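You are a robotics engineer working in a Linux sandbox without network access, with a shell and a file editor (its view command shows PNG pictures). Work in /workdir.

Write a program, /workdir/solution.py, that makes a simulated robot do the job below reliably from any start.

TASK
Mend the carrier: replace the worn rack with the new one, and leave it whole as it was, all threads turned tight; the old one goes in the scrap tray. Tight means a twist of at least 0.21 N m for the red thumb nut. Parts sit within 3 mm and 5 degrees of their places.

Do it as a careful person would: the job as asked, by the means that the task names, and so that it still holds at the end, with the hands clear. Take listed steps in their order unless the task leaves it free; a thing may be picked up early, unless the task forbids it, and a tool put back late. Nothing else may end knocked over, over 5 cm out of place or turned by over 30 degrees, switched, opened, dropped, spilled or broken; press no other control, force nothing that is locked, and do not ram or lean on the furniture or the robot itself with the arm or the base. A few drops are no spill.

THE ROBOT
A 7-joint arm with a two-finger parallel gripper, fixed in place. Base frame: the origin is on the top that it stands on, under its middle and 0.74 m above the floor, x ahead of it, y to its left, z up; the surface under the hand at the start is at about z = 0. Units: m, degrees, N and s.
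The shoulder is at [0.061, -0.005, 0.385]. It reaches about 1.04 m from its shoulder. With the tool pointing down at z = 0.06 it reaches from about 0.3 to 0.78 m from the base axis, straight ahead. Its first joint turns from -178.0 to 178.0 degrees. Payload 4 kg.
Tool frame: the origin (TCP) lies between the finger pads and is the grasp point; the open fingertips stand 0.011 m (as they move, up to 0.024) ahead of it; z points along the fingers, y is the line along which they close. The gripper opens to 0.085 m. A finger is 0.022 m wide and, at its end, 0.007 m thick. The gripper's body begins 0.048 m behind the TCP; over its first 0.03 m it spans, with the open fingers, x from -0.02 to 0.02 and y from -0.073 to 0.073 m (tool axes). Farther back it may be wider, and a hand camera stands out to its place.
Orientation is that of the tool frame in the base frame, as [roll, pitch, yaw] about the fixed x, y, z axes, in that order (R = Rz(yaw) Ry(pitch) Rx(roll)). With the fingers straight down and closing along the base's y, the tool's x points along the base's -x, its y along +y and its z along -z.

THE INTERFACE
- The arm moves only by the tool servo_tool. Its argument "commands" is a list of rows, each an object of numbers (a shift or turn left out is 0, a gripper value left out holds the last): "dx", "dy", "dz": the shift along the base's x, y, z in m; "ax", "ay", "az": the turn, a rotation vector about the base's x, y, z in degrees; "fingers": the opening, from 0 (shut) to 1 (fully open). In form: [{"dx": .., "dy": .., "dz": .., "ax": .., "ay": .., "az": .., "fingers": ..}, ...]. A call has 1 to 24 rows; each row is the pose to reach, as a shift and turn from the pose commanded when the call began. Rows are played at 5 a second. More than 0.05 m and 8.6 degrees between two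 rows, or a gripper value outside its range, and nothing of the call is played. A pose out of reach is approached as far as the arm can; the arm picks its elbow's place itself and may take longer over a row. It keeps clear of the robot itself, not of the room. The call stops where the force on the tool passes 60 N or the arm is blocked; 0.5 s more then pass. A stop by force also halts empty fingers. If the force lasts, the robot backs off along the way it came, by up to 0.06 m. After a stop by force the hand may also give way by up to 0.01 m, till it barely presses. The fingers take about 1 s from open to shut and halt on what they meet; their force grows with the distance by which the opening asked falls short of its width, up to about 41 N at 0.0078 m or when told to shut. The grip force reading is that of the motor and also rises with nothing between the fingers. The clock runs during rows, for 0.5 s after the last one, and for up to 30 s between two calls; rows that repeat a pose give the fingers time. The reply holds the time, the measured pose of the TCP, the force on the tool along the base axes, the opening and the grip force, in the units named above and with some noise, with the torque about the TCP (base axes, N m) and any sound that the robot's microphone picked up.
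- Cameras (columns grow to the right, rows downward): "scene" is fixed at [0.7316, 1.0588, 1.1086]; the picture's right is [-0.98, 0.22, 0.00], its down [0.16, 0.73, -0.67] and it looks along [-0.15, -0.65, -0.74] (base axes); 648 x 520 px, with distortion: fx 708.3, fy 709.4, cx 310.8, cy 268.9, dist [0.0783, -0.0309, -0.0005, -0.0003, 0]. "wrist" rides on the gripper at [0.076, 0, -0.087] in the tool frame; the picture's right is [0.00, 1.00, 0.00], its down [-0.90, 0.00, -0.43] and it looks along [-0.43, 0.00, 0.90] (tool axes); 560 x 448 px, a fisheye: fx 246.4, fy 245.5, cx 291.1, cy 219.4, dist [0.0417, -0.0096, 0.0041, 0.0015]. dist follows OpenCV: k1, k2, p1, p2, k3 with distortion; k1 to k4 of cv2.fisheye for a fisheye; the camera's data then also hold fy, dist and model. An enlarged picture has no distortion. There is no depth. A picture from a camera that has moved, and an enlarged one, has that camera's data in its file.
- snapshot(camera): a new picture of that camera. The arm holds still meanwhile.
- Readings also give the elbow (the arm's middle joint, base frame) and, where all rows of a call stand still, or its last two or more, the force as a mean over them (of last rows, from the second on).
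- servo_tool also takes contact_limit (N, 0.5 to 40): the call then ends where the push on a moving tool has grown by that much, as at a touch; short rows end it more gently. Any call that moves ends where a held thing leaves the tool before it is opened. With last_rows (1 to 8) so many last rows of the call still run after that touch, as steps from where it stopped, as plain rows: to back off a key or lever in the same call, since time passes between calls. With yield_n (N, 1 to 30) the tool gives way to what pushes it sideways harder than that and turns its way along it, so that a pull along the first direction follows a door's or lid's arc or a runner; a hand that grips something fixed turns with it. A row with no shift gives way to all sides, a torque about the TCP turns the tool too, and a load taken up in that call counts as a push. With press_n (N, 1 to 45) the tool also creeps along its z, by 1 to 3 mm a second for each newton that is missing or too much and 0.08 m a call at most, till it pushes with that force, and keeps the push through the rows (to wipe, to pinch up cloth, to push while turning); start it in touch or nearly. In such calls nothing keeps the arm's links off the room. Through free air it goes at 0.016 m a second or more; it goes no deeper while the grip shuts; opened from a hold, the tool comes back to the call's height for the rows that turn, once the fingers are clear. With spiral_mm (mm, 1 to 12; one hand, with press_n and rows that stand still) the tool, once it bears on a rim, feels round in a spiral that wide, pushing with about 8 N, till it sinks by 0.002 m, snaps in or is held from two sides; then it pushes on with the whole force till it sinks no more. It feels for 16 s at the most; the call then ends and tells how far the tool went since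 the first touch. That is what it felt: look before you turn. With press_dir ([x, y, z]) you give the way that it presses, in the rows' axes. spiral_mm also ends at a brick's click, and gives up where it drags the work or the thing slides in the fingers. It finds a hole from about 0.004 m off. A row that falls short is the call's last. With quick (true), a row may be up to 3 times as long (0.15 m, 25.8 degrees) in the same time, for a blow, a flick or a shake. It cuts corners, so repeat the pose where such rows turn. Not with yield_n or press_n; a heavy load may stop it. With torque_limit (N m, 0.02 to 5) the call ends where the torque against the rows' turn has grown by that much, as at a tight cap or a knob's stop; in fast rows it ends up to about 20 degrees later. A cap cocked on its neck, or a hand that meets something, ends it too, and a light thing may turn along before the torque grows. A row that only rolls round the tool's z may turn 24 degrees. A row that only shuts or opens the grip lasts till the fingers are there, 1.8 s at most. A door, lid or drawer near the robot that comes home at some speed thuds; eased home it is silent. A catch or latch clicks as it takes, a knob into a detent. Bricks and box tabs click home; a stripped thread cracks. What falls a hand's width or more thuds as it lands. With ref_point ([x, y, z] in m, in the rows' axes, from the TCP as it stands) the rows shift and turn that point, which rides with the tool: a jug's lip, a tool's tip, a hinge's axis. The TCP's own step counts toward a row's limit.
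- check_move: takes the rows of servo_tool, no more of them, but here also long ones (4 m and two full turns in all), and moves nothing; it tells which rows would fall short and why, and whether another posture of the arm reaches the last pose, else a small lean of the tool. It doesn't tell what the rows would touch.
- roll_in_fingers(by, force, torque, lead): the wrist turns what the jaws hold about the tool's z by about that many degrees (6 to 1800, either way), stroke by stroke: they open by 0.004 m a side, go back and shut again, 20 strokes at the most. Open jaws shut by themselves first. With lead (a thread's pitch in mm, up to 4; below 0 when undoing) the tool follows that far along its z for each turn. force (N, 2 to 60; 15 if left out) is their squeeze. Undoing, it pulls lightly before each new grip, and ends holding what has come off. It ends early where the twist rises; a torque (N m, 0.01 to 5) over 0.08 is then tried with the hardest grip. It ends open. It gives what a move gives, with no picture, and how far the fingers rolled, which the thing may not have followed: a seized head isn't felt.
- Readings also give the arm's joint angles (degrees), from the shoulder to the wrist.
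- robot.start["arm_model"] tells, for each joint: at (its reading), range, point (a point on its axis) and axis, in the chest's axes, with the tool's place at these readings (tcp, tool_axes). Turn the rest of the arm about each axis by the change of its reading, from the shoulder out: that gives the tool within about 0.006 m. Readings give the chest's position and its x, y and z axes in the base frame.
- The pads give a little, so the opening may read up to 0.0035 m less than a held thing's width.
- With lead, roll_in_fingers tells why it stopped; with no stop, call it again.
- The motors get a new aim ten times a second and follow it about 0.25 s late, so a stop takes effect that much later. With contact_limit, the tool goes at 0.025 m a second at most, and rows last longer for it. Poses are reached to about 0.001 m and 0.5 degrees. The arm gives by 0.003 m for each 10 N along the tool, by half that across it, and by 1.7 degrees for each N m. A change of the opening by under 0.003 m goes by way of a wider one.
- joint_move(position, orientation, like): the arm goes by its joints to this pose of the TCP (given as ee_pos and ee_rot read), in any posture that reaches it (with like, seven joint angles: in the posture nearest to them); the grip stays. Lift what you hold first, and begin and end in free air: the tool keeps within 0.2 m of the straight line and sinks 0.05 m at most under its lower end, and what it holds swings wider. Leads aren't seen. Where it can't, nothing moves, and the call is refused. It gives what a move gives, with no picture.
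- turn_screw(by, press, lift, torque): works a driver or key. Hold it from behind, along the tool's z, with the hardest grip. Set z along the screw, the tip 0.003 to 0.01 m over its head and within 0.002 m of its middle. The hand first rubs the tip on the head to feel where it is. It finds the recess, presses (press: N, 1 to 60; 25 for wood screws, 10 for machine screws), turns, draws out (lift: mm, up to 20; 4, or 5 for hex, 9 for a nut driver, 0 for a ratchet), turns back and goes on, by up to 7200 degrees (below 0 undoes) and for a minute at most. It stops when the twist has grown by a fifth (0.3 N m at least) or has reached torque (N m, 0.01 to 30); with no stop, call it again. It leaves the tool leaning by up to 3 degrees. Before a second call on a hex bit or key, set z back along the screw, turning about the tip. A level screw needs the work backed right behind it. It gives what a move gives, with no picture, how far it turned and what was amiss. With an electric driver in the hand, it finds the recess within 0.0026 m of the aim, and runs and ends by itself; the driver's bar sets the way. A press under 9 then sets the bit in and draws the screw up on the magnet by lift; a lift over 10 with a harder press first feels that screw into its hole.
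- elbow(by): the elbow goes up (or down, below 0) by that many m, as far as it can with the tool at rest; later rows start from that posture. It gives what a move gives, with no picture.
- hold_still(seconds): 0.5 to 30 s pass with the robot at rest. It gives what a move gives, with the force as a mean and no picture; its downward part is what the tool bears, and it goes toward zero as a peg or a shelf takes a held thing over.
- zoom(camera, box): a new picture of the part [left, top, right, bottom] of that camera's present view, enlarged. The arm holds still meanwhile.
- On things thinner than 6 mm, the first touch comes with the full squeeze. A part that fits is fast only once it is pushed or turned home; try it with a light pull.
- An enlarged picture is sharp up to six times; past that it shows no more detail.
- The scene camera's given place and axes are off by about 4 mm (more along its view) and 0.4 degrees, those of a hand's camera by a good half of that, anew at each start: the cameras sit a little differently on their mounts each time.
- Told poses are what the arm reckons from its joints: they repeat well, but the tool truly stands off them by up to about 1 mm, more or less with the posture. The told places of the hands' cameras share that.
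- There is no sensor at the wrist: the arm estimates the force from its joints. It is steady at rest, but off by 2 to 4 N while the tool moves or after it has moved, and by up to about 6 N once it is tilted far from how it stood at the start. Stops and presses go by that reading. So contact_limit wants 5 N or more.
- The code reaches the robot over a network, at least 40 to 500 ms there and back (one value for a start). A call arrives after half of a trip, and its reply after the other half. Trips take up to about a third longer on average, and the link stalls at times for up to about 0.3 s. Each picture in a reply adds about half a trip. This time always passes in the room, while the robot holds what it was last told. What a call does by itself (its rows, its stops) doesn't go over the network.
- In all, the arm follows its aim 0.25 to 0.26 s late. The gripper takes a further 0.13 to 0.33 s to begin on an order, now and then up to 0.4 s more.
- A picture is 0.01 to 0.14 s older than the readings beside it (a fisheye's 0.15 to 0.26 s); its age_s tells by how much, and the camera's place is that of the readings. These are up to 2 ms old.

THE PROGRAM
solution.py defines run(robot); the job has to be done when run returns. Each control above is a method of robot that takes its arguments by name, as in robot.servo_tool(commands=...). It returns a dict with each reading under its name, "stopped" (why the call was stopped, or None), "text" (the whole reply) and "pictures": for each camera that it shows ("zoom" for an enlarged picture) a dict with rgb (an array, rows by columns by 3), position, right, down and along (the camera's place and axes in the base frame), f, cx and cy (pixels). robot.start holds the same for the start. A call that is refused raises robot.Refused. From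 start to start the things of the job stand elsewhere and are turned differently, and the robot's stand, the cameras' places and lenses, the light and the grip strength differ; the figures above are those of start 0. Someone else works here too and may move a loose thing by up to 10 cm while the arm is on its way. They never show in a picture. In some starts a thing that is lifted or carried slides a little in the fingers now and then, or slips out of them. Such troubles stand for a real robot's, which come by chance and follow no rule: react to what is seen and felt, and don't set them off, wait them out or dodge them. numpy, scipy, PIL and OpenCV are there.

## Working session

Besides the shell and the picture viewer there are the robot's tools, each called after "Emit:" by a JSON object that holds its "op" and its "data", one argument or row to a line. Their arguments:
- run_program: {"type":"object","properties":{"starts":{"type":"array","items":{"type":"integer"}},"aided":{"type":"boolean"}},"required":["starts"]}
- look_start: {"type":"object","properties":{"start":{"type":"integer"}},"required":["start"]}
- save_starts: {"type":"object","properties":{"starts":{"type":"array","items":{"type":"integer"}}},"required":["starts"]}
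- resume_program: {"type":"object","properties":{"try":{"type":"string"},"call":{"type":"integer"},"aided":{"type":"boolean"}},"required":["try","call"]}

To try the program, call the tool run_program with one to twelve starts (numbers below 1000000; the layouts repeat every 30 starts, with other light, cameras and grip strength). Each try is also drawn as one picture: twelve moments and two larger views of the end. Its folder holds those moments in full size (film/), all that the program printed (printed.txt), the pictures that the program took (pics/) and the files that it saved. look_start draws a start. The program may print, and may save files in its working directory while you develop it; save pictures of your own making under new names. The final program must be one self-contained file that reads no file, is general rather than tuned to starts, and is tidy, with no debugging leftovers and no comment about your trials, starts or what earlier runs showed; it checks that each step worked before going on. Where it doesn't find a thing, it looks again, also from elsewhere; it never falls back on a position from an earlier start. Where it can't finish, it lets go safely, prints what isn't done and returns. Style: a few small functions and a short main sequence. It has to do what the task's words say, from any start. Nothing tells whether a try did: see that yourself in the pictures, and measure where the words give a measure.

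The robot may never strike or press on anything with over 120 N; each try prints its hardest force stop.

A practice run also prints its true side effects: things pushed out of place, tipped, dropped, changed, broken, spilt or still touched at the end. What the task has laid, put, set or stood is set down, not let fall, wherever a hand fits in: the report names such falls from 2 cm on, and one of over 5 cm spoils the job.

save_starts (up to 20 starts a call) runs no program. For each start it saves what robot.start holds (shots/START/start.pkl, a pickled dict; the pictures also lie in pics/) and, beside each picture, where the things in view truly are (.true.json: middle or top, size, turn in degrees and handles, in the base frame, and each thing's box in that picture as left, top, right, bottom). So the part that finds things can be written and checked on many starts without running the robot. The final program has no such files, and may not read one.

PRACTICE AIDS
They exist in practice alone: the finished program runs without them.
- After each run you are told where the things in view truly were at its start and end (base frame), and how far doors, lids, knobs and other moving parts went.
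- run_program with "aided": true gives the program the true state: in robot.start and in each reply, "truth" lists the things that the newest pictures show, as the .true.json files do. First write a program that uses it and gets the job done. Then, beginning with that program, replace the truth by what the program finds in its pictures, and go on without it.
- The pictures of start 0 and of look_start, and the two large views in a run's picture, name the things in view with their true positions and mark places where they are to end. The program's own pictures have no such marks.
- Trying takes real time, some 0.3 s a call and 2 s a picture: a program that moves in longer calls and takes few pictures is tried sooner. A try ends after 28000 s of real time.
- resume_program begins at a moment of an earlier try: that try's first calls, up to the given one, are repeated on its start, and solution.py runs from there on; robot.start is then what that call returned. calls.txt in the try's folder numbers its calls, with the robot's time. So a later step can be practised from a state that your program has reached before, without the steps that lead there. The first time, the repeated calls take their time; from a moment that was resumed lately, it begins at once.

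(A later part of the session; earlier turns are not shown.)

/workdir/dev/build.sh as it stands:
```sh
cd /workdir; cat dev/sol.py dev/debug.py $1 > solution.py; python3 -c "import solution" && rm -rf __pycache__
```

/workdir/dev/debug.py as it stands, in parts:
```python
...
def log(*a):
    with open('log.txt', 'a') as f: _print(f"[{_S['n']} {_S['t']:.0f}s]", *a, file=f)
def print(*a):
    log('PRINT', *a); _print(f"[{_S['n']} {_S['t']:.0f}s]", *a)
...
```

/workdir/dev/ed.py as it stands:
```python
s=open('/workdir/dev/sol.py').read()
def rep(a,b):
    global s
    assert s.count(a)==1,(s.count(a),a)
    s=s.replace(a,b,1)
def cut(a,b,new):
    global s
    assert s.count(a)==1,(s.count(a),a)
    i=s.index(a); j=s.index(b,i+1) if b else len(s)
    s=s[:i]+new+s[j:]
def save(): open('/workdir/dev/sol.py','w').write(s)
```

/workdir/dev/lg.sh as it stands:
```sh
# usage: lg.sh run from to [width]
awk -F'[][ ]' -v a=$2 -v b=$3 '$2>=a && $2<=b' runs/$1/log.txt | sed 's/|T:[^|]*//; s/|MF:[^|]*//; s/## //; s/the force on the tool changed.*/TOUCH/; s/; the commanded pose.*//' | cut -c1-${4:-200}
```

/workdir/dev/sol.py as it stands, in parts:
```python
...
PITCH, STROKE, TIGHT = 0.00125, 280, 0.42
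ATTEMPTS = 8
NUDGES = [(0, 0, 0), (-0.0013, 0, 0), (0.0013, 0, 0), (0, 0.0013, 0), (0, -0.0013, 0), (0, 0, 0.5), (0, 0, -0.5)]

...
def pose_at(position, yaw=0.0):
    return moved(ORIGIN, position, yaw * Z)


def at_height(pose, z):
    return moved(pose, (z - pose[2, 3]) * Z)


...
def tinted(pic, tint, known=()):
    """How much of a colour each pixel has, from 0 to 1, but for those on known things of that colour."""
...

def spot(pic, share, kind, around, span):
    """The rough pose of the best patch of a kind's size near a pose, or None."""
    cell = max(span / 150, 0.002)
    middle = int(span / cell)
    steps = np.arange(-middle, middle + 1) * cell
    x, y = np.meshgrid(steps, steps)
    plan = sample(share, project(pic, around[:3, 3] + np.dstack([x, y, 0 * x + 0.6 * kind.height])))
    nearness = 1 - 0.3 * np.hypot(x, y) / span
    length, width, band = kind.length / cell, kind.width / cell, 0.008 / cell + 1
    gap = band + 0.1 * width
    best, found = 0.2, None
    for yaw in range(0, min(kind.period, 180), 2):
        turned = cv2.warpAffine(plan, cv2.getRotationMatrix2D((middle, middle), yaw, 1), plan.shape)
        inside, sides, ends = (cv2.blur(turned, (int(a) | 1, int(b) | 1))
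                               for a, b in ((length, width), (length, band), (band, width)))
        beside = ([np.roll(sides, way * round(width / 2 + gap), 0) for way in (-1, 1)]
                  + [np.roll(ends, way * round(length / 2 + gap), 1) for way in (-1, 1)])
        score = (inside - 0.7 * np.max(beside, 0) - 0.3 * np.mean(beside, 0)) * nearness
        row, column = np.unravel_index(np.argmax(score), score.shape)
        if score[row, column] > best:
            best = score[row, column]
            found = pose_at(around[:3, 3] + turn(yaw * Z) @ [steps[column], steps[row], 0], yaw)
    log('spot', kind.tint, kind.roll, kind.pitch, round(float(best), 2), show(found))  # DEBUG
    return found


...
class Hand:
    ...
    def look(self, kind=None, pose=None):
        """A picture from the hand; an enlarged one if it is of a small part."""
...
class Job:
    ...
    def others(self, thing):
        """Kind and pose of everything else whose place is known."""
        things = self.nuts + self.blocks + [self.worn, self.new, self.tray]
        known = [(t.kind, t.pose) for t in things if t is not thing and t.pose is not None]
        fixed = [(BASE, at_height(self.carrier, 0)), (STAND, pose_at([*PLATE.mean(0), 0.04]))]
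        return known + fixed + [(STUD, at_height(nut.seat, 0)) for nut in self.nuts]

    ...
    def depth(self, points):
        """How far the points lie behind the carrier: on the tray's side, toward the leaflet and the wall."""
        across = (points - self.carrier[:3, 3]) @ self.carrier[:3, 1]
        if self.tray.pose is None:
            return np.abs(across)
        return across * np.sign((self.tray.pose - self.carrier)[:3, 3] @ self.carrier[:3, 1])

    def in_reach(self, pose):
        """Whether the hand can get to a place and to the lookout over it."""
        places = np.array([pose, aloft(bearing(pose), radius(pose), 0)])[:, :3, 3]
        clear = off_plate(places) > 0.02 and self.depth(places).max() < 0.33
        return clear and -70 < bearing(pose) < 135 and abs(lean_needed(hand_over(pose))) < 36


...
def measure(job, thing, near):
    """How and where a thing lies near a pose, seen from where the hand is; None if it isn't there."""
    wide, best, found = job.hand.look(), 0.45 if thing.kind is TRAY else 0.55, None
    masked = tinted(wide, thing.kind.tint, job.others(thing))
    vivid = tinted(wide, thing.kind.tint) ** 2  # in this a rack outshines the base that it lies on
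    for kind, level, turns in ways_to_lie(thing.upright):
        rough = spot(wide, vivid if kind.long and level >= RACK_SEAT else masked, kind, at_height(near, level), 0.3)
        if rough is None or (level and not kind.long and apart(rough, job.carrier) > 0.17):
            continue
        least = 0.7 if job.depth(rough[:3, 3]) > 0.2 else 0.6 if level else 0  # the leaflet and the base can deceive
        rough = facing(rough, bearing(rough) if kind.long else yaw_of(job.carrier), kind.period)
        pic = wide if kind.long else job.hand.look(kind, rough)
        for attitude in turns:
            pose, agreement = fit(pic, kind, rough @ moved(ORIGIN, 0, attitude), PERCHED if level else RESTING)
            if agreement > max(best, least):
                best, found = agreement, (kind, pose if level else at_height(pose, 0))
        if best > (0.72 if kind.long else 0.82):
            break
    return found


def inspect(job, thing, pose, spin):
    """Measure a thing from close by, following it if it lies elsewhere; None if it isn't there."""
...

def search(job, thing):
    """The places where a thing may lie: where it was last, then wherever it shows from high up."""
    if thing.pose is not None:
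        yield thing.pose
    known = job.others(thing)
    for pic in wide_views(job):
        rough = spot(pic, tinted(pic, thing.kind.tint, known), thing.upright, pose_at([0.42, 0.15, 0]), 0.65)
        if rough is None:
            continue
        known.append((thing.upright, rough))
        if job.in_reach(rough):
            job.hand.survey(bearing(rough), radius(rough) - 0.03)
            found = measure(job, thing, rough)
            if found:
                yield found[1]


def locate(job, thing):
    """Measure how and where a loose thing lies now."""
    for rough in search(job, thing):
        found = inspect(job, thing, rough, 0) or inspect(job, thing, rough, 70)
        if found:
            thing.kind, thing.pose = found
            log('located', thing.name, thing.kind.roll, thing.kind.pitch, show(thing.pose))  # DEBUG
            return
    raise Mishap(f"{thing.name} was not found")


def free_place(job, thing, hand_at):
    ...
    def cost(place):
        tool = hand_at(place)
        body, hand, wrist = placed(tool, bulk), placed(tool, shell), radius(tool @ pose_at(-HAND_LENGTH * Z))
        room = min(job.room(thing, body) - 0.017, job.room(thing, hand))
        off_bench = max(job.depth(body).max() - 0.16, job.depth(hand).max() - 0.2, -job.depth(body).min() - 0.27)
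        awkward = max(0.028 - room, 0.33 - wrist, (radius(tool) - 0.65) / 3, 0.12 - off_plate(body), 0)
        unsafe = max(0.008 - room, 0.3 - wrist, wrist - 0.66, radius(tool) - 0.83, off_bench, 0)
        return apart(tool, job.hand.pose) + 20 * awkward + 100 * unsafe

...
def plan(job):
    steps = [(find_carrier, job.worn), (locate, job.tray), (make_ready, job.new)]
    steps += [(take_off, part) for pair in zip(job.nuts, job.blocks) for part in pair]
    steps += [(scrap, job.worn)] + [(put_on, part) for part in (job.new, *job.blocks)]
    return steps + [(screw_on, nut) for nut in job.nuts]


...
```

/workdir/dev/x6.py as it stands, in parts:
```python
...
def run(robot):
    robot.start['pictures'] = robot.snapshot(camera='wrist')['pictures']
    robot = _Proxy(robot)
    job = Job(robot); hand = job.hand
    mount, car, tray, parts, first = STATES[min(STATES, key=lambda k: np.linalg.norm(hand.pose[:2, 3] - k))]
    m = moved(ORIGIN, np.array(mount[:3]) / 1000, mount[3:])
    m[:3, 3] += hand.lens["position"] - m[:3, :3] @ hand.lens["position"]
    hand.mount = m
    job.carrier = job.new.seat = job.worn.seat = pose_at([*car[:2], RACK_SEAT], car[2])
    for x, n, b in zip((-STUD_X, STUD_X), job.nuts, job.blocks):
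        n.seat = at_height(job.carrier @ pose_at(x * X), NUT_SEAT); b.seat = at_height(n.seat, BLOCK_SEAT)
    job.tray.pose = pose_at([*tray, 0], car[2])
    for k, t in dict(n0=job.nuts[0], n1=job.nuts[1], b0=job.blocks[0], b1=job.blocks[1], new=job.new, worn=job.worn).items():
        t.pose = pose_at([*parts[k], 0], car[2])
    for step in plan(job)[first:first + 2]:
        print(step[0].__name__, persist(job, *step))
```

Emit:
{"op": "run_program", "data": {
  "starts": [30,31,33,34,36,37,38,43,45,49,50,54],
  "aided": true
}}

```text
start 30: the program ran to its end; ended at 1349 s after 724 calls; force stops 0; side effects: none; picture: runs/028_start30/film.png
truly, at the start (base frame, m): rack middle [0.726, 0.365, 0.018], turned 1.0 degrees; green end block middle [0.592, 0.246, 0.046], turned -135.0 degrees; green end block middle [0.419, 0.072, 0.046], turned -135.0 degrees; red thumb nut middle [0.592, 0.246, 0.066], turned -135.0 degrees; red thumb nut middle [0.419, 0.072, 0.066], turned -135.0 degrees; worn rack middle [0.506, 0.159, 0.04], turned -135.0 degrees; mend scrap top [0.389, -0.134, 0.004], turned -135.0 degrees
truly, at the end (base frame, m): rack middle [0.69, 0.314, 0.018], turned -10.0 degrees; green end block middle [0.592, 0.246, 0.046], turned -135.0 degrees; green end block middle [0.419, 0.072, 0.046], turned -135.0 degrees; red thumb nut middle [0.592, 0.246, 0.066], turned -135.0 degrees; red thumb nut middle [0.42, 0.128, 0.016], turned -96.0 degrees; worn rack middle [0.506, 0.159, 0.04], turned -135.0 degrees; mend scrap top [0.389, -0.134, 0.004], turned -135.0 degrees; leaflet middle [0.738, -0.063, 0.133], turned -139.0 degrees
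[36 60s] Amiss: the fingers met something on the way to the new rack
[73 171s] Amiss: injected drop
[208 403s] Amiss: the near nut was not found
[288 562s] Amiss: the near nut was not found
[368 718s] Amiss: the near nut was not found
[448 863s] Amiss: the near nut was not found
[546 1035s] Amiss: the near nut was not found
[644 1206s] Amiss: the near nut was not found
[724 1340s] Amiss: the near nut was not found
[724 1340s] Not done: take off, the near nut
[724 1340s] Not done: take off, the near block
[724 1340s] Not done: take off, the far nut
[724 1340s] Not done: take off, the far block
[724 1340s] Not done: scrap, the worn rack
[724 1340s] Not done: put on, the new rack
[724 1340s] Not done: put on, the near block
[724 1340s] Not done: put on, the far block
[724 1340s] Not done: screw on, the near nut
[724 1340s] Not done: screw on, the far nut

start 31: the program ran to its end; ended at 975 s after 416 calls; force stops 0; side effects: none; picture: runs/028_start31/film.png
truly, at the start (base frame, m): rack middle [0.625, 0.456, 0.018], turned -65.0 degrees; green end block middle [0.486, 0.281, 0.046], turned -135.0 degrees; green end block middle [0.313, 0.108, 0.046], turned -135.0 degrees; red thumb nut middle [0.486, 0.281, 0.066], turned -135.0 degrees; red thumb nut middle [0.313, 0.108, 0.066], turned -135.0 degrees; worn rack middle [0.4, 0.194, 0.04], turned -135.0 degrees; mend scrap top [0.283, -0.099, 0.004], turned -135.0 degrees; leaflet middle [0.56, -0.098, 0.133], turned -139.0 degrees
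truly, at the end (base frame, m): rack middle [0.4, 0.194, 0.04], turned -135.0 degrees; green end block middle [0.486, 0.281, 0.046], turned -135.0 degrees; green end block middle [0.313, 0.108, 0.046], turned -135.0 degrees; red thumb nut middle [0.486, 0.281, 0.066], turned -131.0 degrees; red thumb nut middle [0.313, 0.108, 0.066], turned 159.0 degrees; worn rack middle [0.29, -0.092, 0.022], turned -135.0 degrees; mend scrap top [0.283, -0.099, 0.004], turned -135.0 degrees; leaflet middle [0.56, -0.098, 0.133], turned -139.0 degrees
[251 594s] Amiss: injected drop
[280 646s] Amiss: injected drop
[312 718s] Amiss: the fingers missed the far nut
[351 789s] Amiss: injected drop
[416 975s] The carrier is mended.

start 33: the program ran to its end; ended at 716 s after 315 calls; force stops 0; side effects: none; picture: runs/028_start33/film.png
truly, at the start (base frame, m): rack middle [0.791, 0.361, 0.018], turned -134.0 degrees; green end block middle [0.592, 0.316, 0.046], turned -135.0 degrees; green end block middle [0.419, 0.143, 0.046], turned -135.0 degrees; red thumb nut middle [0.592, 0.316, 0.066], turned -135.0 degrees; red thumb nut middle [0.419, 0.143, 0.066], turned -135.0 degrees; worn rack middle [0.506, 0.23, 0.04], turned -135.0 degrees; mend scrap top [0.389, -0.064, 0.004], turned -135.0 degrees
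truly, at the end (base frame, m): rack middle [0.506, 0.23, 0.04], turned -135.0 degrees; green end block middle [0.592, 0.317, 0.046], turned -135.0 degrees; green end block middle [0.419, 0.143, 0.046], turned -135.0 degrees; red thumb nut middle [0.592, 0.316, 0.066], turned 162.0 degrees; red thumb nut middle [0.419, 0.143, 0.066], turned 148.0 degrees; worn rack middle [0.396, -0.057, 0.022], turned -135.0 degrees; leaflet middle [0.652, -0.079, 0.133], turned -136.0 degrees
[41 63s] Amiss: injected drop
[92 191s] Amiss: injected drop
[144 334s] Amiss: injected drop
[315 716s] The carrier is mended.

start 34: the program ran to its end; ended at 795 s after 370 calls; force stops 0; side effects: none; picture: runs/028_start34/film.png
truly, at the start (base frame, m): rack middle [0.621, 0.371, 0.018], turned -23.0 degrees; green end block middle [0.486, 0.281, 0.046], turned -135.0 degrees; green end block middle [0.313, 0.108, 0.046], turned -135.0 degrees; red thumb nut middle [0.486, 0.281, 0.066], turned -135.0 degrees; red thumb nut middle [0.313, 0.108, 0.066], turned -135.0 degrees; worn rack middle [0.4, 0.194, 0.04], turned -135.0 degrees; mend scrap top [0.283, -0.099, 0.004], turned -135.0 degrees; leaflet middle [0.626, -0.058, 0.133], turned -146.0 degrees
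truly, at the end (base frame, m): rack middle [0.4, 0.194, 0.04], turned 45.0 degrees; green end block middle [0.486, 0.281, 0.046], turned 45.0 degrees; green end block middle [0.313, 0.108, 0.046], turned -135.0 degrees; red thumb nut middle [0.486, 0.281, 0.066], turned 171.0 degrees; red thumb nut middle [0.313, 0.108, 0.066], turned 139.0 degrees; worn rack middle [0.29, -0.091, 0.022], turned -135.0 degrees; leaflet middle [0.626, -0.058, 0.133], turned -146.0 degrees
[113 284s] Amiss: injected drop
[176 390s] Amiss: injected drop
[244 490s] Amiss: injected drop
[277 533s] Amiss: the fingers missed the near nut
[370 794s] The carrier is mended.

start 36: the program ran to its end; ended at 889 s after 410 calls; force stops 0; side effects: none; picture: runs/028_start36/film.png
truly, at the start (base frame, m): rack middle [0.707, 0.309, 0.018], turned -129.0 degrees; green end block middle [0.486, 0.281, 0.046], turned -135.0 degrees; green end block middle [0.313, 0.108, 0.046], turned -135.0 degrees; red thumb nut middle [0.486, 0.281, 0.066], turned -135.0 degrees; red thumb nut middle [0.313, 0.108, 0.066], turned -135.0 degrees; worn rack middle [0.4, 0.194, 0.04], turned -135.0 degrees; mend scrap top [0.283, -0.099, 0.004], turned -135.0 degrees; leaflet middle [0.689, -0.022, 0.133], turned -130.0 degrees
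truly, at the end (base frame, m): rack middle [0.4, 0.194, 0.04], turned -135.0 degrees; green end block middle [0.486, 0.281, 0.046], turned -135.0 degrees; green end block middle [0.313, 0.108, 0.046], turned 135.0 degrees; red thumb nut middle [0.486, 0.281, 0.066], turned -108.0 degrees; red thumb nut middle [0.313, 0.108, 0.066], turned -136.0 degrees; worn rack middle [0.294, -0.098, 0.022], turned -137.0 degrees; mend scrap top [0.286, -0.106, 0.004], turned -137.0 degrees; leaflet middle [0.689, -0.022, 0.133], turned -130.0 degrees
[65 152s] Amiss: injected drop
[86 184s] Amiss: stopped in row 7: the held thing left the tool; the commanded pose is now the measured one
[137 312s] Amiss: injected drop
[168 367s] Amiss: injected drop
[232 474s] Amiss: stopped in row 10: the held thing left the tool; the commanded pose is now the measured one
[410 889s] The carrier is mended.

start 37: the program ran to its end; ended at 792 s after 369 calls; force stops 0; side effects: none; picture: runs/028_start37/film.png
truly, at the start (base frame, m): rack middle [0.102, 0.431, 0.018], turned -79.0 degrees; green end block middle [0.308, 0.245, 0.046], turned 0.0 degrees; green end block middle [0.553, 0.245, 0.046], turned 0.0 degrees; red thumb nut middle [0.308, 0.245, 0.066], turned 0.0 degrees; red thumb nut middle [0.553, 0.245, 0.066], turned 0.0 degrees; worn rack middle [0.43, 0.245, 0.04], turned 0.0 degrees; mend scrap top [0.72, 0.37, 0.004], turned 0.0 degrees; scrap tray middle [0.72, 0.37, 0.018], turned 0.0 degrees; leaflet middle [0.491, 0.547, 0.133], turned -3.0 degrees
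truly, at the end (base frame, m): rack middle [0.43, 0.245, 0.04], turned 180.0 degrees; green end block middle [0.307, 0.245, 0.046], turned 0.0 degrees; green end block middle [0.553, 0.245, 0.046], turned 0.0 degrees; red thumb nut middle [0.308, 0.245, 0.066], turned -143.0 degrees; red thumb nut middle [0.553, 0.245, 0.066], turned -131.0 degrees; worn rack middle [0.713, 0.38, 0.021], turned -3.0 degrees; mend scrap top [0.722, 0.379, 0.004], turned -3.0 degrees; scrap tray middle [0.722, 0.379, 0.018], turned -3.0 degrees; leaflet middle [0.491, 0.547, 0.133], turned -3.0 degrees
[140 323s] Amiss: injected drop
[210 426s] Amiss: injected drop
[231 452s] Amiss: injected drop
[369 792s] The carrier is mended.

start 38: the program ran to its end; ended at 722 s after 305 calls; force stops 0; side effects: none; picture: runs/028_start38/film.png
truly, at the start (base frame, m): rack middle [0.119, 0.361, 0.018], turned 164.0 degrees; green end block middle [0.308, 0.245, 0.046], turned 0.0 degrees; green end block middle [0.553, 0.245, 0.046], turned 0.0 degrees; red thumb nut middle [0.308, 0.245, 0.066], turned 0.0 degrees; red thumb nut middle [0.553, 0.245, 0.066], turned 0.0 degrees; worn rack middle [0.43, 0.245, 0.04], turned 0.0 degrees; mend scrap top [0.72, 0.37, 0.004], turned 0.0 degrees
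truly, at the end (base frame, m): rack middle [0.43, 0.245, 0.04], turned 0.0 degrees; green end block middle [0.307, 0.245, 0.046], turned 0.0 degrees; green end block middle [0.553, 0.245, 0.046], turned 0.0 degrees; red thumb nut middle [0.308, 0.245, 0.066], turned -160.0 degrees; red thumb nut middle [0.553, 0.245, 0.066], turned -1.0 degrees; worn rack middle [0.711, 0.372, 0.022], turned 0.0 degrees; mend scrap top [0.72, 0.37, 0.004], turned 0.0 degrees; scrap tray middle [0.72, 0.37, 0.018], turned 0.0 degrees; leaflet middle [0.395, 0.588, 0.133], turned 5.0 degrees
[114 291s] Amiss: injected drop
[305 722s] The carrier is mended.

start 43: the program ran to its end; ended at 874 s after 388 calls; force stops 0; side effects: none; picture: runs/028_start43/film.png
truly, at the start (base frame, m): rack middle [0.622, 0.175, 0.018], turned -114.0 degrees; green end block middle [0.592, 0.316, 0.046], turned -135.0 degrees; green end block middle [0.419, 0.143, 0.046], turned -135.0 degrees; red thumb nut middle [0.592, 0.316, 0.066], turned -135.0 degrees; red thumb nut middle [0.419, 0.143, 0.066], turned -135.0 degrees; worn rack middle [0.506, 0.23, 0.04], turned -135.0 degrees; mend scrap top [0.389, -0.064, 0.004], turned -135.0 degrees
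truly, at the end (base frame, m): rack middle [0.506, 0.23, 0.04], turned 45.0 degrees; green end block middle [0.592, 0.317, 0.046], turned -135.0 degrees; green end block middle [0.419, 0.143, 0.046], turned -135.0 degrees; red thumb nut middle [0.592, 0.316, 0.066], turned 128.0 degrees; red thumb nut middle [0.419, 0.143, 0.066], turned 108.0 degrees; worn rack middle [0.395, -0.057, 0.022], turned -135.0 degrees; leaflet middle [0.676, -0.039, 0.133], turned -137.0 degrees
[125 299s] Amiss: injected drop
[158 349s] Amiss: stopped in row 1: the held thing left the tool; the commanded pose is now the measured one
[174 390s] Amiss: injected drop
[206 455s] Amiss: the fingers met something on the way to the new rack
[388 874s] The carrier is mended.

start 45: the program ran to its end; ended at 815 s after 340 calls; force stops 0; side effects: none; picture: runs/028_start45/film.png
truly, at the start (base frame, m): rack middle [0.049, 0.349, 0.018], turned 86.0 degrees; green end block middle [0.308, 0.245, 0.046], turned 0.0 degrees; green end block middle [0.553, 0.245, 0.046], turned 0.0 degrees; red thumb nut middle [0.308, 0.245, 0.066], turned 0.0 degrees; red thumb nut middle [0.553, 0.245, 0.066], turned 0.0 degrees; worn rack middle [0.43, 0.245, 0.04], turned 0.0 degrees; mend scrap top [0.72, 0.37, 0.004], turned 0.0 degrees; leaflet middle [0.42, 0.604, 0.133], turned -1.0 degrees
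truly, at the end (base frame, m): rack middle [0.43, 0.245, 0.04], turned 0.0 degrees; green end block middle [0.307, 0.245, 0.046], turned 0.0 degrees; green end block middle [0.553, 0.245, 0.046], turned 0.0 degrees; red thumb nut middle [0.308, 0.245, 0.066], turned 33.0 degrees; red thumb nut middle [0.553, 0.245, 0.066], turned -137.0 degrees; worn rack middle [0.709, 0.37, 0.021], turned 0.0 degrees; mend scrap top [0.72, 0.37, 0.004], turned 0.0 degrees; scrap tray middle [0.72, 0.37, 0.018], turned 0.0 degrees; leaflet middle [0.42, 0.604, 0.133], turned -1.0 degrees
[65 152s] Amiss: injected drop
[114 286s] Amiss: injected drop
[150 355s] Amiss: injected drop
[340 815s] The carrier is mended.

start 49: the program ran to its end; ended at 1039 s after 419 calls; force stops 0; side effects: none; picture: runs/028_start49/film.png
truly, at the start (base frame, m): rack middle [0.115, 0.45, 0.018], turned 39.0 degrees; green end block middle [0.308, 0.245, 0.046], turned 0.0 degrees; green end block middle [0.553, 0.245, 0.046], turned 0.0 degrees; red thumb nut middle [0.308, 0.245, 0.066], turned 0.0 degrees; red thumb nut middle [0.553, 0.245, 0.066], turned 0.0 degrees; worn rack middle [0.43, 0.245, 0.04], turned 0.0 degrees; mend scrap top [0.72, 0.37, 0.004], turned 0.0 degrees; leaflet middle [0.512, 0.591, 0.133], turned -3.0 degrees; scrap tray middle [0.72, 0.37, 0.018], turned 0.0 degrees
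truly, at the end (base frame, m): rack middle [0.43, 0.245, 0.04], turned 0.0 degrees; green end block middle [0.307, 0.245, 0.046], turned 0.0 degrees; green end block middle [0.553, 0.245, 0.046], turned 0.0 degrees; red thumb nut middle [0.308, 0.245, 0.066], turned -107.0 degrees; red thumb nut middle [0.553, 0.245, 0.066], turned -128.0 degrees; worn rack middle [0.71, 0.371, 0.021], turned 0.0 degrees; mend scrap top [0.72, 0.369, 0.004], turned 0.0 degrees; scrap tray middle [0.72, 0.369, 0.018], turned 0.0 degrees; leaflet middle [0.512, 0.591, 0.133], turned -3.0 degrees
[139 376s] Amiss: injected drop
[188 480s] Amiss: injected drop
[220 540s] Amiss: injected drop
[306 698s] Amiss: the fingers missed the far block
[419 1039s] The carrier is mended.

start 50: the program ran to its end; ended at 1003 s after 450 calls; force stops 0; side effects: none; picture: runs/028_start50/film.png
truly, at the start (base frame, m): rack middle [0.04, 0.437, 0.018], turned -26.0 degrees; green end block middle [0.307, 0.245, 0.046], turned 0.0 degrees; green end block middle [0.552, 0.245, 0.046], turned 0.0 degrees; red thumb nut middle [0.307, 0.245, 0.066], turned 0.0 degrees; red thumb nut middle [0.552, 0.245, 0.066], turned 0.0 degrees; worn rack middle [0.43, 0.245, 0.04], turned 0.0 degrees; mend scrap top [0.72, 0.37, 0.004], turned 0.0 degrees
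truly, at the end (base frame, m): rack middle [0.43, 0.245, 0.04], turned 0.0 degrees; green end block middle [0.307, 0.245, 0.046], turned 0.0 degrees; green end block middle [0.553, 0.245, 0.046], turned 0.0 degrees; red thumb nut middle [0.308, 0.245, 0.066], turned 118.0 degrees; red thumb nut middle [0.553, 0.245, 0.066], turned -57.0 degrees; worn rack middle [0.709, 0.37, 0.022], turned 1.0 degrees; mend scrap top [0.72, 0.369, 0.004], turned 0.0 degrees; scrap tray middle [0.72, 0.369, 0.018], turned 0.0 degrees; leaflet middle [0.439, 0.568, 0.133], turned 2.0 degrees
[65 161s] Amiss: injected drop
[101 211s] Amiss: the near block is not in the fingers
[138 329s] Amiss: injected drop
[184 413s] Amiss: injected drop
[234 501s] Amiss: stopped in row 9: the held thing left the tool; the commanded pose is now the measured one
[450 1002s] The carrier is mended.

start 54: the program ran to its end; ended at 732 s after 340 calls; force stops 0; side effects: none; picture: runs/028_start54/film.png
truly, at the start (base frame, m): rack middle [0.732, 0.347, 0.018], turned -70.0 degrees; green end block middle [0.522, 0.246, 0.046], turned -135.0 degrees; green end block middle [0.348, 0.072, 0.046], turned -135.0 degrees; red thumb nut middle [0.522, 0.246, 0.066], turned -135.0 degrees; red thumb nut middle [0.348, 0.072, 0.066], turned -135.0 degrees; worn rack middle [0.435, 0.159, 0.04], turned -135.0 degrees; mend scrap top [0.318, -0.134, 0.004], turned -135.0 degrees
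truly, at the end (base frame, m): rack middle [0.435, 0.159, 0.04], turned -135.0 degrees; green end block middle [0.521, 0.246, 0.046], turned -135.0 degrees; green end block middle [0.348, 0.072, 0.046], turned -135.0 degrees; red thumb nut middle [0.522, 0.246, 0.066], turned -60.0 degrees; red thumb nut middle [0.348, 0.072, 0.066], turned 165.0 degrees; worn rack middle [0.325, -0.128, 0.022], turned -135.0 degrees; mend scrap top [0.318, -0.134, 0.004], turned -135.0 degrees; leaflet middle [0.591, -0.11, 0.133], turned -137.0 degrees
[91 185s] Amiss: injected drop
[128 297s] Amiss: injected drop
[190 392s] Amiss: the fingers missed the near block
[243 464s] Amiss: injected drop
[340 732s] The carrier is mended.
```

```bash
cd /workdir && sh dev/lg.sh 028_start30 73 112 135 | grep -v "q=0\.[0-3]" | awk '/spot/{s++; if($NF=="None"){n++; next}} {print}' | head -50; ls runs/028_start30/fit* | grep jpg | sed -n 11,14p
```

```text
[73 171s] servo 1 pos:[0.3866,0.1194,0.1156]|rot:[-179.9,0.2,105.9]|F:[0.4,0.2,-1.7]|op:0.0|ff:33.7|q:[5.6,38.5,-19.8,124.7,34.6,22.2,5
[73 171s] PRINT Amiss: injected drop
[74 172s] servo 1 pos:[0.3866,0.1194,0.1156]|rot:[-179.9,0.2,105.9]|F:[0.3,0.0,-1.7]|op:0.046|ff:0.0|q:[5.6,38.5,-19.8,124.7,34.6,22.2,
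[75 174s] servo 3 pos:[0.386,0.1197,0.1454]|rot:[180.0,0.2,105.9]|F:[0.4,0.2,-1.2]|op:0.046|ff:0.1|q:[2.2,34.6,-24.5,123.9,31.2,27.5,54
[76 176s] servo 10 pos:[0.3864,0.1194,0.1152]|rot:[-179.9,0.1,45.2]|F:[-0.3,0.3,0.2]|op:0.0848|ff:0.0|q:[15.1,36.8,-6.5,125.1,12.1,18.7
[76 176s] arrive (-0.1,-0.2,-0.2|0.10,-0.10,-0.17)
[77 176s] spot red 0 0 0.69 (420.6,127.3,0.0|0.00,0.00,0.00)
[78 176s] spot red 0 47 0.78 (423.0,125.3,0.0|0.00,0.00,50.00)
[79 176s] fit17 red 0 47 (421.7,127.0,1.0|0.00,0.00,118.37) q=0.42 n=182 ERR [ 1.7 -1.  -0.6] yaw -145.6 tilt 123
[79 176s] fit18 red 0 47 (421.8,127.0,1.1|0.00,0.00,118.56) q=0.41 n=182 ERR [ 1.8 -1.  -0.5] yaw -145.4 tilt 123
[79 176s] fit19 red 0 47 (421.7,127.0,0.7|0.00,0.00,119.37) q=0.42 n=182 ERR [ 1.7 -1.  -1. ] yaw -144.6 tilt 123
[79 176s] spot red 0 90 0.84 (422.0,129.0,0.0|0.00,0.00,166.00)
[80 176s] spot red 0 180 0.69 (420.6,127.3,0.0|0.00,0.00,0.00)
[81 176s] spot red 0 0 0.54 (424.6,133.3,34.0|0.00,0.00,0.00)
[82 176s] spot red 0 47 0.64 (427.0,134.2,34.0|0.00,0.00,42.00)
[83 176s] spot red 0 90 0.7 (427.9,134.1,34.0|0.00,0.00,44.00)
[84 176s] spot red 0 180 0.54 (424.6,133.3,34.0|0.00,0.00,0.00)
[85 176s] spot red 0 0 0.4 (424.6,137.3,58.0|0.00,0.00,0.00)
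[86 176s] spot red 0 47 0.51 (429.3,138.4,58.0|0.00,0.00,44.00)
[87 176s] spot red 0 90 0.61 (430.8,139.7,58.0|0.00,0.00,44.00)
[88 176s] spot red 0 180 0.4 (424.6,137.3,58.0|0.00,0.00,0.00)
[89 176s] spot red 0 0 0.35 (424.6,139.3,65.7|0.00,0.00,0.00)
[90 176s] spot red 0 47 0.45 (431.1,141.0,65.7|0.00,0.00,40.00)
[91 176s] spot red 0 90 0.56 (430.8,142.6,65.7|0.00,0.00,44.00)
[92 176s] spot red 0 180 0.35 (424.6,139.3,65.7|0.00,0.00,0.00)
[94 200s] servo 11 pos:[0.3867,0.1196,0.1156]|rot:[180.0,0.0,115.0]|F:[1.2,-1.0,-0.1]|op:0.0848|ff:0.1|q:[3.3,39.2,-22.9,124.8,38.8,23.
[94 200s] arrive (0.2,0.2,-0.6|0.00,0.00,0.03)
[95 200s] spot red 0 0 0.83 (420.6,127.3,0.0|0.00,0.00,0.00)
[96 200s] spot red 0 47 0.85 (418.2,130.4,0.0|0.00,0.00,92.00)
[97 200s] fit166 red 0 47 (421.3,127.1,0.4|0.00,0.00,117.74) q=0.40 n=182 ERR [ 1.3 -0.9 -1.3] yaw -146.3 tilt 123
[97 200s] fit167 red 0 47 (421.4,127.0,0.2|0.00,0.00,117.54) q=0.40 n=182 ERR [ 1.4 -1.  -1.4] yaw -146.5 tilt 123
[97 200s] fit168 red 0 47 (421.0,127.3,1.5|0.00,0.00,120.81) q=0.40 n=182 ERR [ 1.  -0.7 -0.2] yaw -143.2 tilt 123
[97 200s] fit170 red 0 47 (420.7,127.5,1.7|0.00,0.00,176.60) q=0.40 n=182 ERR [ 0.7 -0.5  0. ] yaw -87.4 tilt 123
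[97 200s] fit171 red 0 47 (419.7,128.2,4.3|0.00,0.00,-173.12) q=0.40 n=182 ERR [-0.3  0.2  2.7] yaw -77.1 tilt 123
[97 200s] spot red 0 90 0.89 (420.6,129.3,0.0|0.00,0.00,0.00)
[98 200s] fit198 red 0 90 (419.0,132.6,2.9|0.00,0.00,-74.88) q=0.43 n=94 ERR [-1.   4.6  1.9] yaw 21.1 tilt 123
[98 200s] fit199 red 0 90 (418.2,132.4,3.2|0.00,0.00,-66.65) q=0.41 n=94 ERR [-1.8  4.4  2.2] yaw 29.4 tilt 123
[98 200s] spot red 0 180 0.83 (420.6,127.3,0.0|0.00,0.00,0.00)
[99 200s] spot red 0 0 0.6 (410.6,137.3,34.0|0.00,0.00,0.00)
[100 200s] spot red 0 47 0.63 (406.6,139.5,34.0|0.00,0.00,96.00)
[101 200s] spot red 0 90 0.75 (407.1,140.8,34.0|0.00,0.00,94.00)
[102 200s] fit228 red 0 90 (414.8,135.2,28.7|4.51,-4.97,-149.39) q=0.43 n=94 ERR [-4.7  8.8 27.6] yaw -53.4 tilt 123
[102 200s] spot red 0 180 0.6 (410.6,137.3,34.0|0.00,0.00,0.00)
[103 200s] spot red 0 0 0.44 (404.6,141.3,58.0|0.00,0.00,0.00)
[104 200s] spot red 0 47 0.5 (405.4,140.1,58.0|0.00,0.00,52.00)
[105 200s] fit254 red 0 47 (409.2,146.8,57.1|0.53,-0.72,-65.13) q=0.40 n=182 ERR [-11.   18.9  55.4] yaw 30.9 tilt 123
[105 200s] fit255 red 0 47 (387.6,151.4,91.5|-3.19,11.03,-48.46) q=0.79 n=182 ERR [-30.   21.9  89.5] yaw 47.5 tilt 123
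[105 200s] spot red 0 90 0.65 (404.2,143.6,58.0|0.00,0.00,54.00)
[106 200s] spot red 0 180 0.44 (404.6,141.3,58.0|0.00,0.00,0.00)
[107 200s] spot red 0 0 0.39 (400.6,143.3,65.7|0.00,0.00,0.00)
runs/028_start30/fit011_39.jpg
runs/028_start30/fit012_41.jpg
runs/028_start30/fit013_78.jpg
runs/028_start30/fit014_79.jpg
```

```bash
cd /workdir && python3 - <<'E'
import cv2,glob,numpy as np
fs=['runs/028_start30/'+n for n in ('fit017_79.jpg','fit166_97.jpg','fit255_105.jpg')]
cv2.imwrite('dev/a.png',np.hstack([cv2.resize(cv2.imread(f),(420,336)) for f in fs]))
E
grep -h "tilt" runs/0[12]*/log.txt | grep -E "red 0 (0|47|90|180) " | grep -v "n=[2-9][0-9][0-9]" | awk '{print FILENAME, $NF}' | sort | uniq -c | sort -k3 -n | awk '{printf "%s ", $NF}'
```

```text
0 1 2 10 47 90 123 180 
```

View /workdir/dev/a.png

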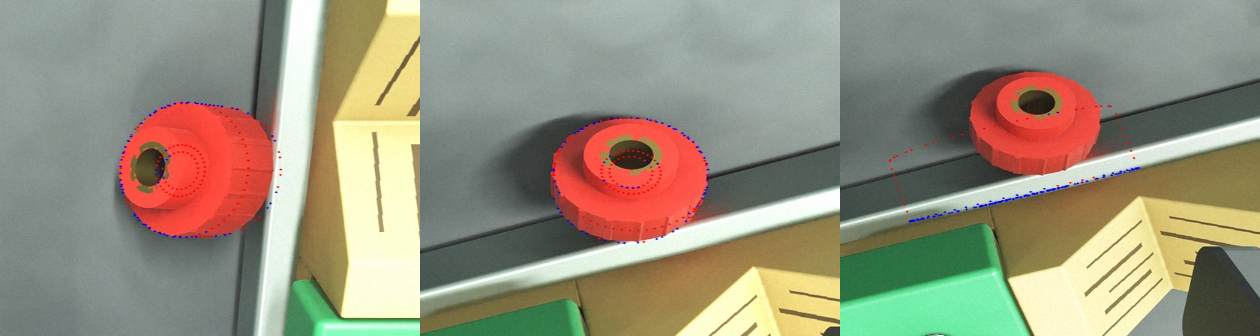

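```bash
cd /workdir && cat > dev/stray.py <<'E'
import glob,re,sys,numpy as np
rows=[]
P=lambda l:np.array([float(x) for x in re.split('[,|]',re.search(r'\(([-\d.,|]+)\)',l)[1])])
for f in sorted(g for p in sys.argv[1:] for g in glob.glob(f'runs/{p}_start*/log.txt')):
    L=open(f).read().split('\n'); st=f.split('/')[1]
    for i,l in enumerate(L):
        if '] located' in l:
            pos=re.search(r'\(([-\d.]+,[-\d.]+),',l)[1]; j=i-1
            while j>0 and not(' fit' in L[j] and '('+pos+',' in L[j]): j-=1
            k=j
            while k>0 and 'spot' not in L[k]: k-=1
            if k<=0 or 'None' in L[k]: continue
            d=P(L[j])-P(L[k])
            if np.hypot(*d[:2])>22 or abs(d[2])>15 or np.abs(d[3:5]).max()>15: rows.append((st,' '.join(L[j].split()[1:]),d.round()[:5]))
for r in rows: print(*r)
E
python3 dev/stray.py 016 017 018 020 024 025 028 | cut -c1-190
```

```text
016_start20 525s] fit126 red 0 0 (729.1,377.9,-15.9|0.00,0.00,-1.88) q=0.89 n=88 ERR [ 5.1 0.9 -16.4] yaw 0.1 tilt 0 [  5.  -1. -16.   0.   0.]
016_start27 395s] fit91 red 0 0 (724.5,370.1,-15.5|0.00,0.00,0.08) q=0.72 n=88 ERR [ 4.5 0.1 -16. ] yaw 0.1 tilt 0 [  6.  -5. -16.   0.   0.]
017_start17 501s] fit50 yellow 0 0 (659.4,277.3,2.5|12.26,0.49,91.56) q=0.83 n=303 ERR [ 0.2 1.5 -0.9] yaw 0.6 tilt 11 [-10.  -5. -16.  12.   0.]
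017_start17 517s] fit68 yellow 0 0 (660.1,276.4,1.2|8.18,0.81,91.46) q=0.69 n=293 ERR [-0.3 0.8 -2. ] yaw 0.5 tilt 11 [ -1.  -1. -35.   8.   1.]
017_start17 558s] fit105 yellow 0 0 (660.4,277.4,1.4|8.28,0.85,91.26) q=0.68 n=293 ERR [-1. 0.7 -1.8] yaw 0.3 tilt 10 [ -2.   1. -35.   8.   1.]
017_start26 347s] fit60 yellow 0 0 (334.1,81.4,20.9|0.00,0.00,45.23) q=0.86 n=292 ERR [ 0.1 1.4 -2.1] yaw 0.2 tilt 2 [ 1.  2. 21.  0.  0.]
017_start26 353s] fit62 yellow 0 0 (333.8,81.4,20.9|0.00,0.00,45.22) q=0.85 n=292 ERR [-0.2 1.4 -2.1] yaw 0.2 tilt 2 [ 1.  2. 21.  0.  0.]
018_start1 201s] fit214 red 0 47 (348.8,231.8,1.8|-7.29,0.47,-72.86) q=0.87 n=182 ERR [ 2.5 -2.8 4. ] yaw 98.1 tilt 47 [-15.  -8. -32.  -7.   0.]
018_start20 371s] fit54 yellow -90 0 (708.7,266.6,0.4|-9.65,0.54,-15.71) q=0.82 n=265 ERR [-0.4 -2.7 0.1] yaw 0.3 tilt 90 [ -1.  -7. -18. -10.   1.]
020_start11 402s] fit30 yellow 180 0 (314.8,-2.5,13.4|48.20,-0.00,21.95) q=0.97 n=245 ERR [0.8 1. 0.4] yaw -0.1 tilt 132 [-6. 16. -9. 48. -0.]
020_start11 412s] fit39 yellow 180 0 (314.6,-2.6,13.4|48.08,0.07,21.96) q=0.93 n=255 ERR [0.6 1. 0.4] yaw -0.0 tilt 132 [-4. 14. -9. 48.  0.]
020_start11 431s] fit48 yellow 180 0 (314.9,-2.5,12.9|47.88,0.18,21.92) q=0.92 n=255 ERR [ 0.9 1.1 -0. ] yaw -0.1 tilt 132 [-5. 13. -9. 48.  0.]
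020_start11 450s] fit57 yellow 180 0 (314.6,-2.8,13.1|48.06,0.11,21.96) q=0.93 n=255 ERR [0.6 0.8 0.1] yaw -0.0 tilt 132 [-4. 13. -9. 48.  0.]
020_start11 469s] fit66 yellow 180 0 (314.6,-2.6,13.1|48.20,0.10,21.94) q=0.93 n=255 ERR [0.7 0.9 0.1] yaw -0.1 tilt 132 [-3. 14. -9. 48.  0.]
020_start11 488s] fit75 yellow 180 0 (314.6,-2.7,13.4|47.97,0.15,21.93) q=0.93 n=255 ERR [0.7 0.9 0.4] yaw -0.1 tilt 132 [-3. 14. -9. 48.  0.]
020_start11 506s] fit84 yellow 180 0 (314.8,-2.9,13.1|48.14,0.10,21.97) q=0.92 n=255 ERR [0.8 0.7 0.2] yaw -0.0 tilt 132 [-3. 14. -9. 48.  0.]
020_start11 526s] fit93 yellow 180 0 (314.6,-2.6,13.3|48.18,0.08,21.94) q=0.93 n=255 ERR [0.6 0.9 0.3] yaw -0.1 tilt 132 [-4. 14. -9. 48.  0.]
020_start21 482s] fit286 yellow 0 0 (560.1,309.7,2.2|-10.45,0.31,-52.84) q=0.77 n=293 ERR [ 1.8 0.6 -1.1] yaw 0.2 tilt 12 [ -1.  -2. -16. -10.   0.]
020_start27 369s] fit62 yellow 180 0 (651.8,340.2,17.0|0.00,0.00,1.09) q=0.77 n=234 ERR [ 0.8 -0.8 -5. ] yaw -0.9 tilt 7 [12. -2. 17.  0.  0.]
025_start14 101s] fit31 white 180 0 (761.1,226.6,14.1|-0.72,15.77,4.47) q=0.74 n=210 ERR [ 39.9 2.2 -15.6] yaw -0.5 tilt 12 [-14.  -2.  -8.  -1.  16.]
025_start14 946s] fit583 white 180 0 (657.8,-76.0,35.1|-15.91,7.08,44.95) q=0.65 n=235 ERR [ 105.9 -292. 12.3] yaw -7.0 tilt 0 [  6.  11.  13. -16.   7.]
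025_start14 993s] fit714 white 180 0 (688.5,-20.5,70.6|-20.99,-6.65,49.62) q=0.62 n=235 ERR [ 132.3 -238.8 47.3] yaw -2.4 tilt 0 [-18. -13.  24. -21.  -7.]
025_start14 1139s] fit943 white 180 0 (646.9,-83.1,45.9|-16.78,3.94,45.92) q=0.65 n=235 ERR [ 94. -299.6 23. ] yaw -6.1 tilt 0 [ -4.   7.  24. -17.   4.]
025_start14 1168s] fit975 white 180 0 (666.7,-78.4,-47.3|0.00,0.00,47.05) q=0.62 n=210 ERR [ 116.7 -299.4 -69.3] yaw -4.9 tilt 0 [ 14.  10. -47.   0.   0.]
025_start14 1187s] fit1001 white 180 0 (678.5,-98.0,-29.8|0.00,0.00,47.26) q=0.62 n=245 ERR [ 128.5 -319. -51.8] yaw -4.7 tilt 0 [ 11.   7. -30.   0.   0.]
025_start14 1205s] fit1037 white 180 0 (693.9,-108.3,-34.8|0.00,0.00,47.31) q=0.63 n=245 ERR [ 143.9 -329.3 -56.8] yaw -4.7 tilt 0 [ 11.   8. -35.   0.   0.]
025_start14 1226s] fit1073 white 180 0 (703.4,-107.9,-44.7|0.00,0.00,44.86) q=0.59 n=234 ERR [ 153.4 -328.9 -66.7] yaw -7.1 tilt 0 [ 13.   9. -45.   0.   0.]
025_start17 461s] fit33 yellow 0 0 (426.3,79.3,16.7|0.00,0.00,35.93) q=0.74 n=292 [ 8.  6. 17.  0.  0.]
025_start27 394s] fit107 yellow 180 0 (446.2,240.5,56.7|-7.68,0.84,-0.29) q=0.75 n=245 ERR [14.5 -2.1 -1.5] yaw -0.3 tilt 6 [ 7. -4. 21. -8.  1.]
025_start27 418s] fit132 yellow 180 0 (446.5,241.9,58.1|-4.35,-0.04,-0.31) q=0.72 n=234 ERR [14.5 -1.7 0. ] yaw -0.3 tilt 5 [ 4. -2. 22. -4. -0.]
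025_start27 444s] fit157 yellow 180 0 (446.4,241.3,57.0|-5.91,0.45,-0.24) q=0.79 n=245 ERR [14.5 -1.8 -1.1] yaw -0.2 tilt 5 [ 4. -4. 21. -6.  0.]
025_start27 469s] fit182 yellow 180 0 (446.4,240.8,59.0|-5.62,0.58,0.07) q=0.76 n=234 ERR [14.6 -1.4 -0.1] yaw -0.9 tilt 6 [ 6. -3. 23. -6.  1.]
025_start27 494s] fit199 yellow 180 0 (430.7,248.0,61.1|5.09,2.10,-0.21) q=0.73 n=234 ERR [-0.6 1.4 3. ] yaw -0.2 tilt 5 [ 6.  3. 43.  5.  2.]
025_start27 599s] fit246 yellow 0 0 (709.6,377.3,3.5|0.60,0.45,-1.72) q=0.73 n=288 ERR [ 0.7 0.1 -0.5] yaw 0.3 tilt 0 [  1.   1. -18.   1.   0.]
028_start30 226s] fit445 red 0 47 (394.7,157.6,94.7|-0.60,12.37,-46.47) q=0.76 n=182 ERR [-23.1 27.4 92.7] yaw 49.5 tilt 123 [-13.   7.  29.  -1.  12.]
028_start43 394s] fit66 white 0 0 (350.5,415.6,22.2|0.00,0.00,42.29) q=0.73 n=292 ERR [ 0.5 -0.4 22.2] yaw 0.3 tilt 180 [ 3.  2. 22.  0.  0.]
028_start43 444s] fit92 white 180 0 (574.8,458.8,15.0|60.69,0.24,-45.47) q=0.89 n=255 ERR [ 0.6 -1.3 -0.2] yaw 0.5 tilt 119 [10. 10. -7. 61.  0.]
028_start45 416s] fit169 red 0 0 (726.4,370.5,-16.9|0.00,0.00,-0.18) q=0.91 n=88 ERR [ 6.4 0.5 -17.4] yaw -0.2 tilt 0 [  6.   0. -17.   0.   0.]
028_start50 187s] fit233 red 0 90 (420.3,323.1,2.0|0.52,1.17,-57.08) q=0.89 n=90 ERR [0.3 1.8 3. ] yaw -90.1 tilt 90 [-12.  -6. -32.   1.   1.]
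028_start50 653s] fit486 red 0 90 (420.2,322.9,1.7|0.18,1.39,-57.21) q=0.88 n=90 ERR [0.3 1.6 2.7] yaw -90.2 tilt 90 [-12.  -7. -32.   0.   1.]
```

```bash
cd /workdir && python3 - <<'E'
exec(open('dev/ed.py').read())
rep("def spot(pic, share, kind, around, span):","def spot(pic, share, kind, around, span, least=0.2):")
rep("    best, found = 0.2, None\n","    best, found = least, None\n")
rep('''def search(job, thing):''','''def glimpse(job, thing, near):
    """Where a part lies in some odd way that its outline does not tell; it counts as snagged there."""
    pic = job.hand.look()
    pose = spot(pic, tinted(pic, thing.kind.tint, job.others(thing)), thing.upright, at_height(near, 0), 0.3, 0.55)
    if pose is not None and thing is not job.tray and job.in_reach(pose) and job.depth(pose[:3, 3]) < LEAFLET_DEPTH:
        thing.snag = pose
        return thing.upright, pose


def search(job, thing):''')
rep("found = inspect(job, thing, rough, 0) or inspect(job, thing, rough, 70)","found = inspect(job, thing, rough, 0) or inspect(job, thing, rough, 70) or glimpse(job, thing, rough)")
rep('''        least = 0.7 if job.depth(rough[:3, 3]) > 0.2 else 0.6 if level else 0  # the leaflet and the base can deceive
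''','''        least = 0.7 if job.depth(rough[:3, 3]) > LEAFLET_DEPTH else 0.6 if level else 0  # drawings and the base deceive
''')
rep('''ATTEMPTS = 8
''','''LEAFLET_DEPTH = 0.2  # from how far behind the carrier the leaflet may stand
ATTEMPTS = 8
''')
rep("job.depth(hand).max() - 0.2,","job.depth(hand).max() - LEAFLET_DEPTH,")
save()
E
grep -E "mount|located the (scrap|new)" runs/028_start30/log.txt | cut -c1-130 | head -5
python3 - <<'E'
s=open('/workdir/dev/x6.py').read()
s=s.replace("}\ndef run"," (0.386, 0.1197): (MOUNT, (0.5055, 0.159, 45), (0.389, -0.134), dict(n0=(0.3866, 0.1194), n1=None, b0=None, b1=None, new=(0.69, 0.314), worn=None), 3),\n}\ndef run")
import re
l=[l for l in open('/workdir/runs/028_start30/log.txt') if 'mount' in l][0]
v=[float(x) for x in re.findall(r'-?\d+\.\d+',l.split('mount')[1])][:6]
s=s.replace('MOUNT',str(v))
s=s.replace("t.pose = pose_at([*parts[k], 0], car[2])","t.pose = t.seat if parts[k] is None else pose_at([*parts[k], 0], car[2])")
s=s.replace("    for step in plan(job)[first:first + 2]:","    for step in plan(job)[first:first + 2] if first != 3 else [(take, job.nuts[0]), (set_aside, job.nuts[0])]:")
open('/workdir/dev/x6.py','w').write(s)
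E
sh dev/build.sh dev/x6.py
```

```text
[18 30s] mount [ 2.4315  0.3397 -2.61  ] [ 0.1287 -0.1006  0.101 ] res 0.6
[26 42s] located the scrap tray 0 0 (387.0,-134.2,0.0|0.00,0.00,44.95)
[33 53s] located the new rack 0 0 (727.1,367.0,0.0|0.00,0.00,1.26)
[41 66s] located the new rack 0 0 (691.1,315.8,0.0|0.00,0.00,-10.38)
```

Emit:
{"op": "resume_program", "data": {
  "try": "028_start30",
  "call": 75,
  "aided": true
}}

```text
start 30: the program ran to its end; ended at 523 s after 182 calls; force stops 0; side effects: none; picture: runs/029_start30/film.png
truly, at the start (base frame, m): rack middle [0.726, 0.365, 0.018], turned 1.0 degrees; green end block middle [0.592, 0.246, 0.046], turned -135.0 degrees; green end block middle [0.419, 0.072, 0.046], turned -135.0 degrees; red thumb nut middle [0.592, 0.246, 0.066], turned -135.0 degrees; red thumb nut middle [0.419, 0.072, 0.066], turned -135.0 degrees; worn rack middle [0.506, 0.159, 0.04], turned -135.0 degrees; mend scrap top [0.389, -0.134, 0.004], turned -135.0 degrees
truly, at the end (base frame, m): rack middle [0.697, 0.312, 0.018], turned -10.0 degrees; green end block middle [0.592, 0.246, 0.046], turned -135.0 degrees; green end block middle [0.419, 0.072, 0.046], turned -135.0 degrees; red thumb nut middle [0.592, 0.246, 0.066], turned -135.0 degrees; red thumb nut middle [0.555, 0.391, 0.008], turned -118.0 degrees; worn rack middle [0.506, 0.159, 0.04], turned -135.0 degrees; mend scrap top [0.389, -0.134, 0.004], turned -135.0 degrees
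[42 261s] Amiss: the fingers missed the near nut
[156 485s] Amiss: the fingers met something on the way to the near nut
[175 513s] take True
[181 523s] set_aside True
```

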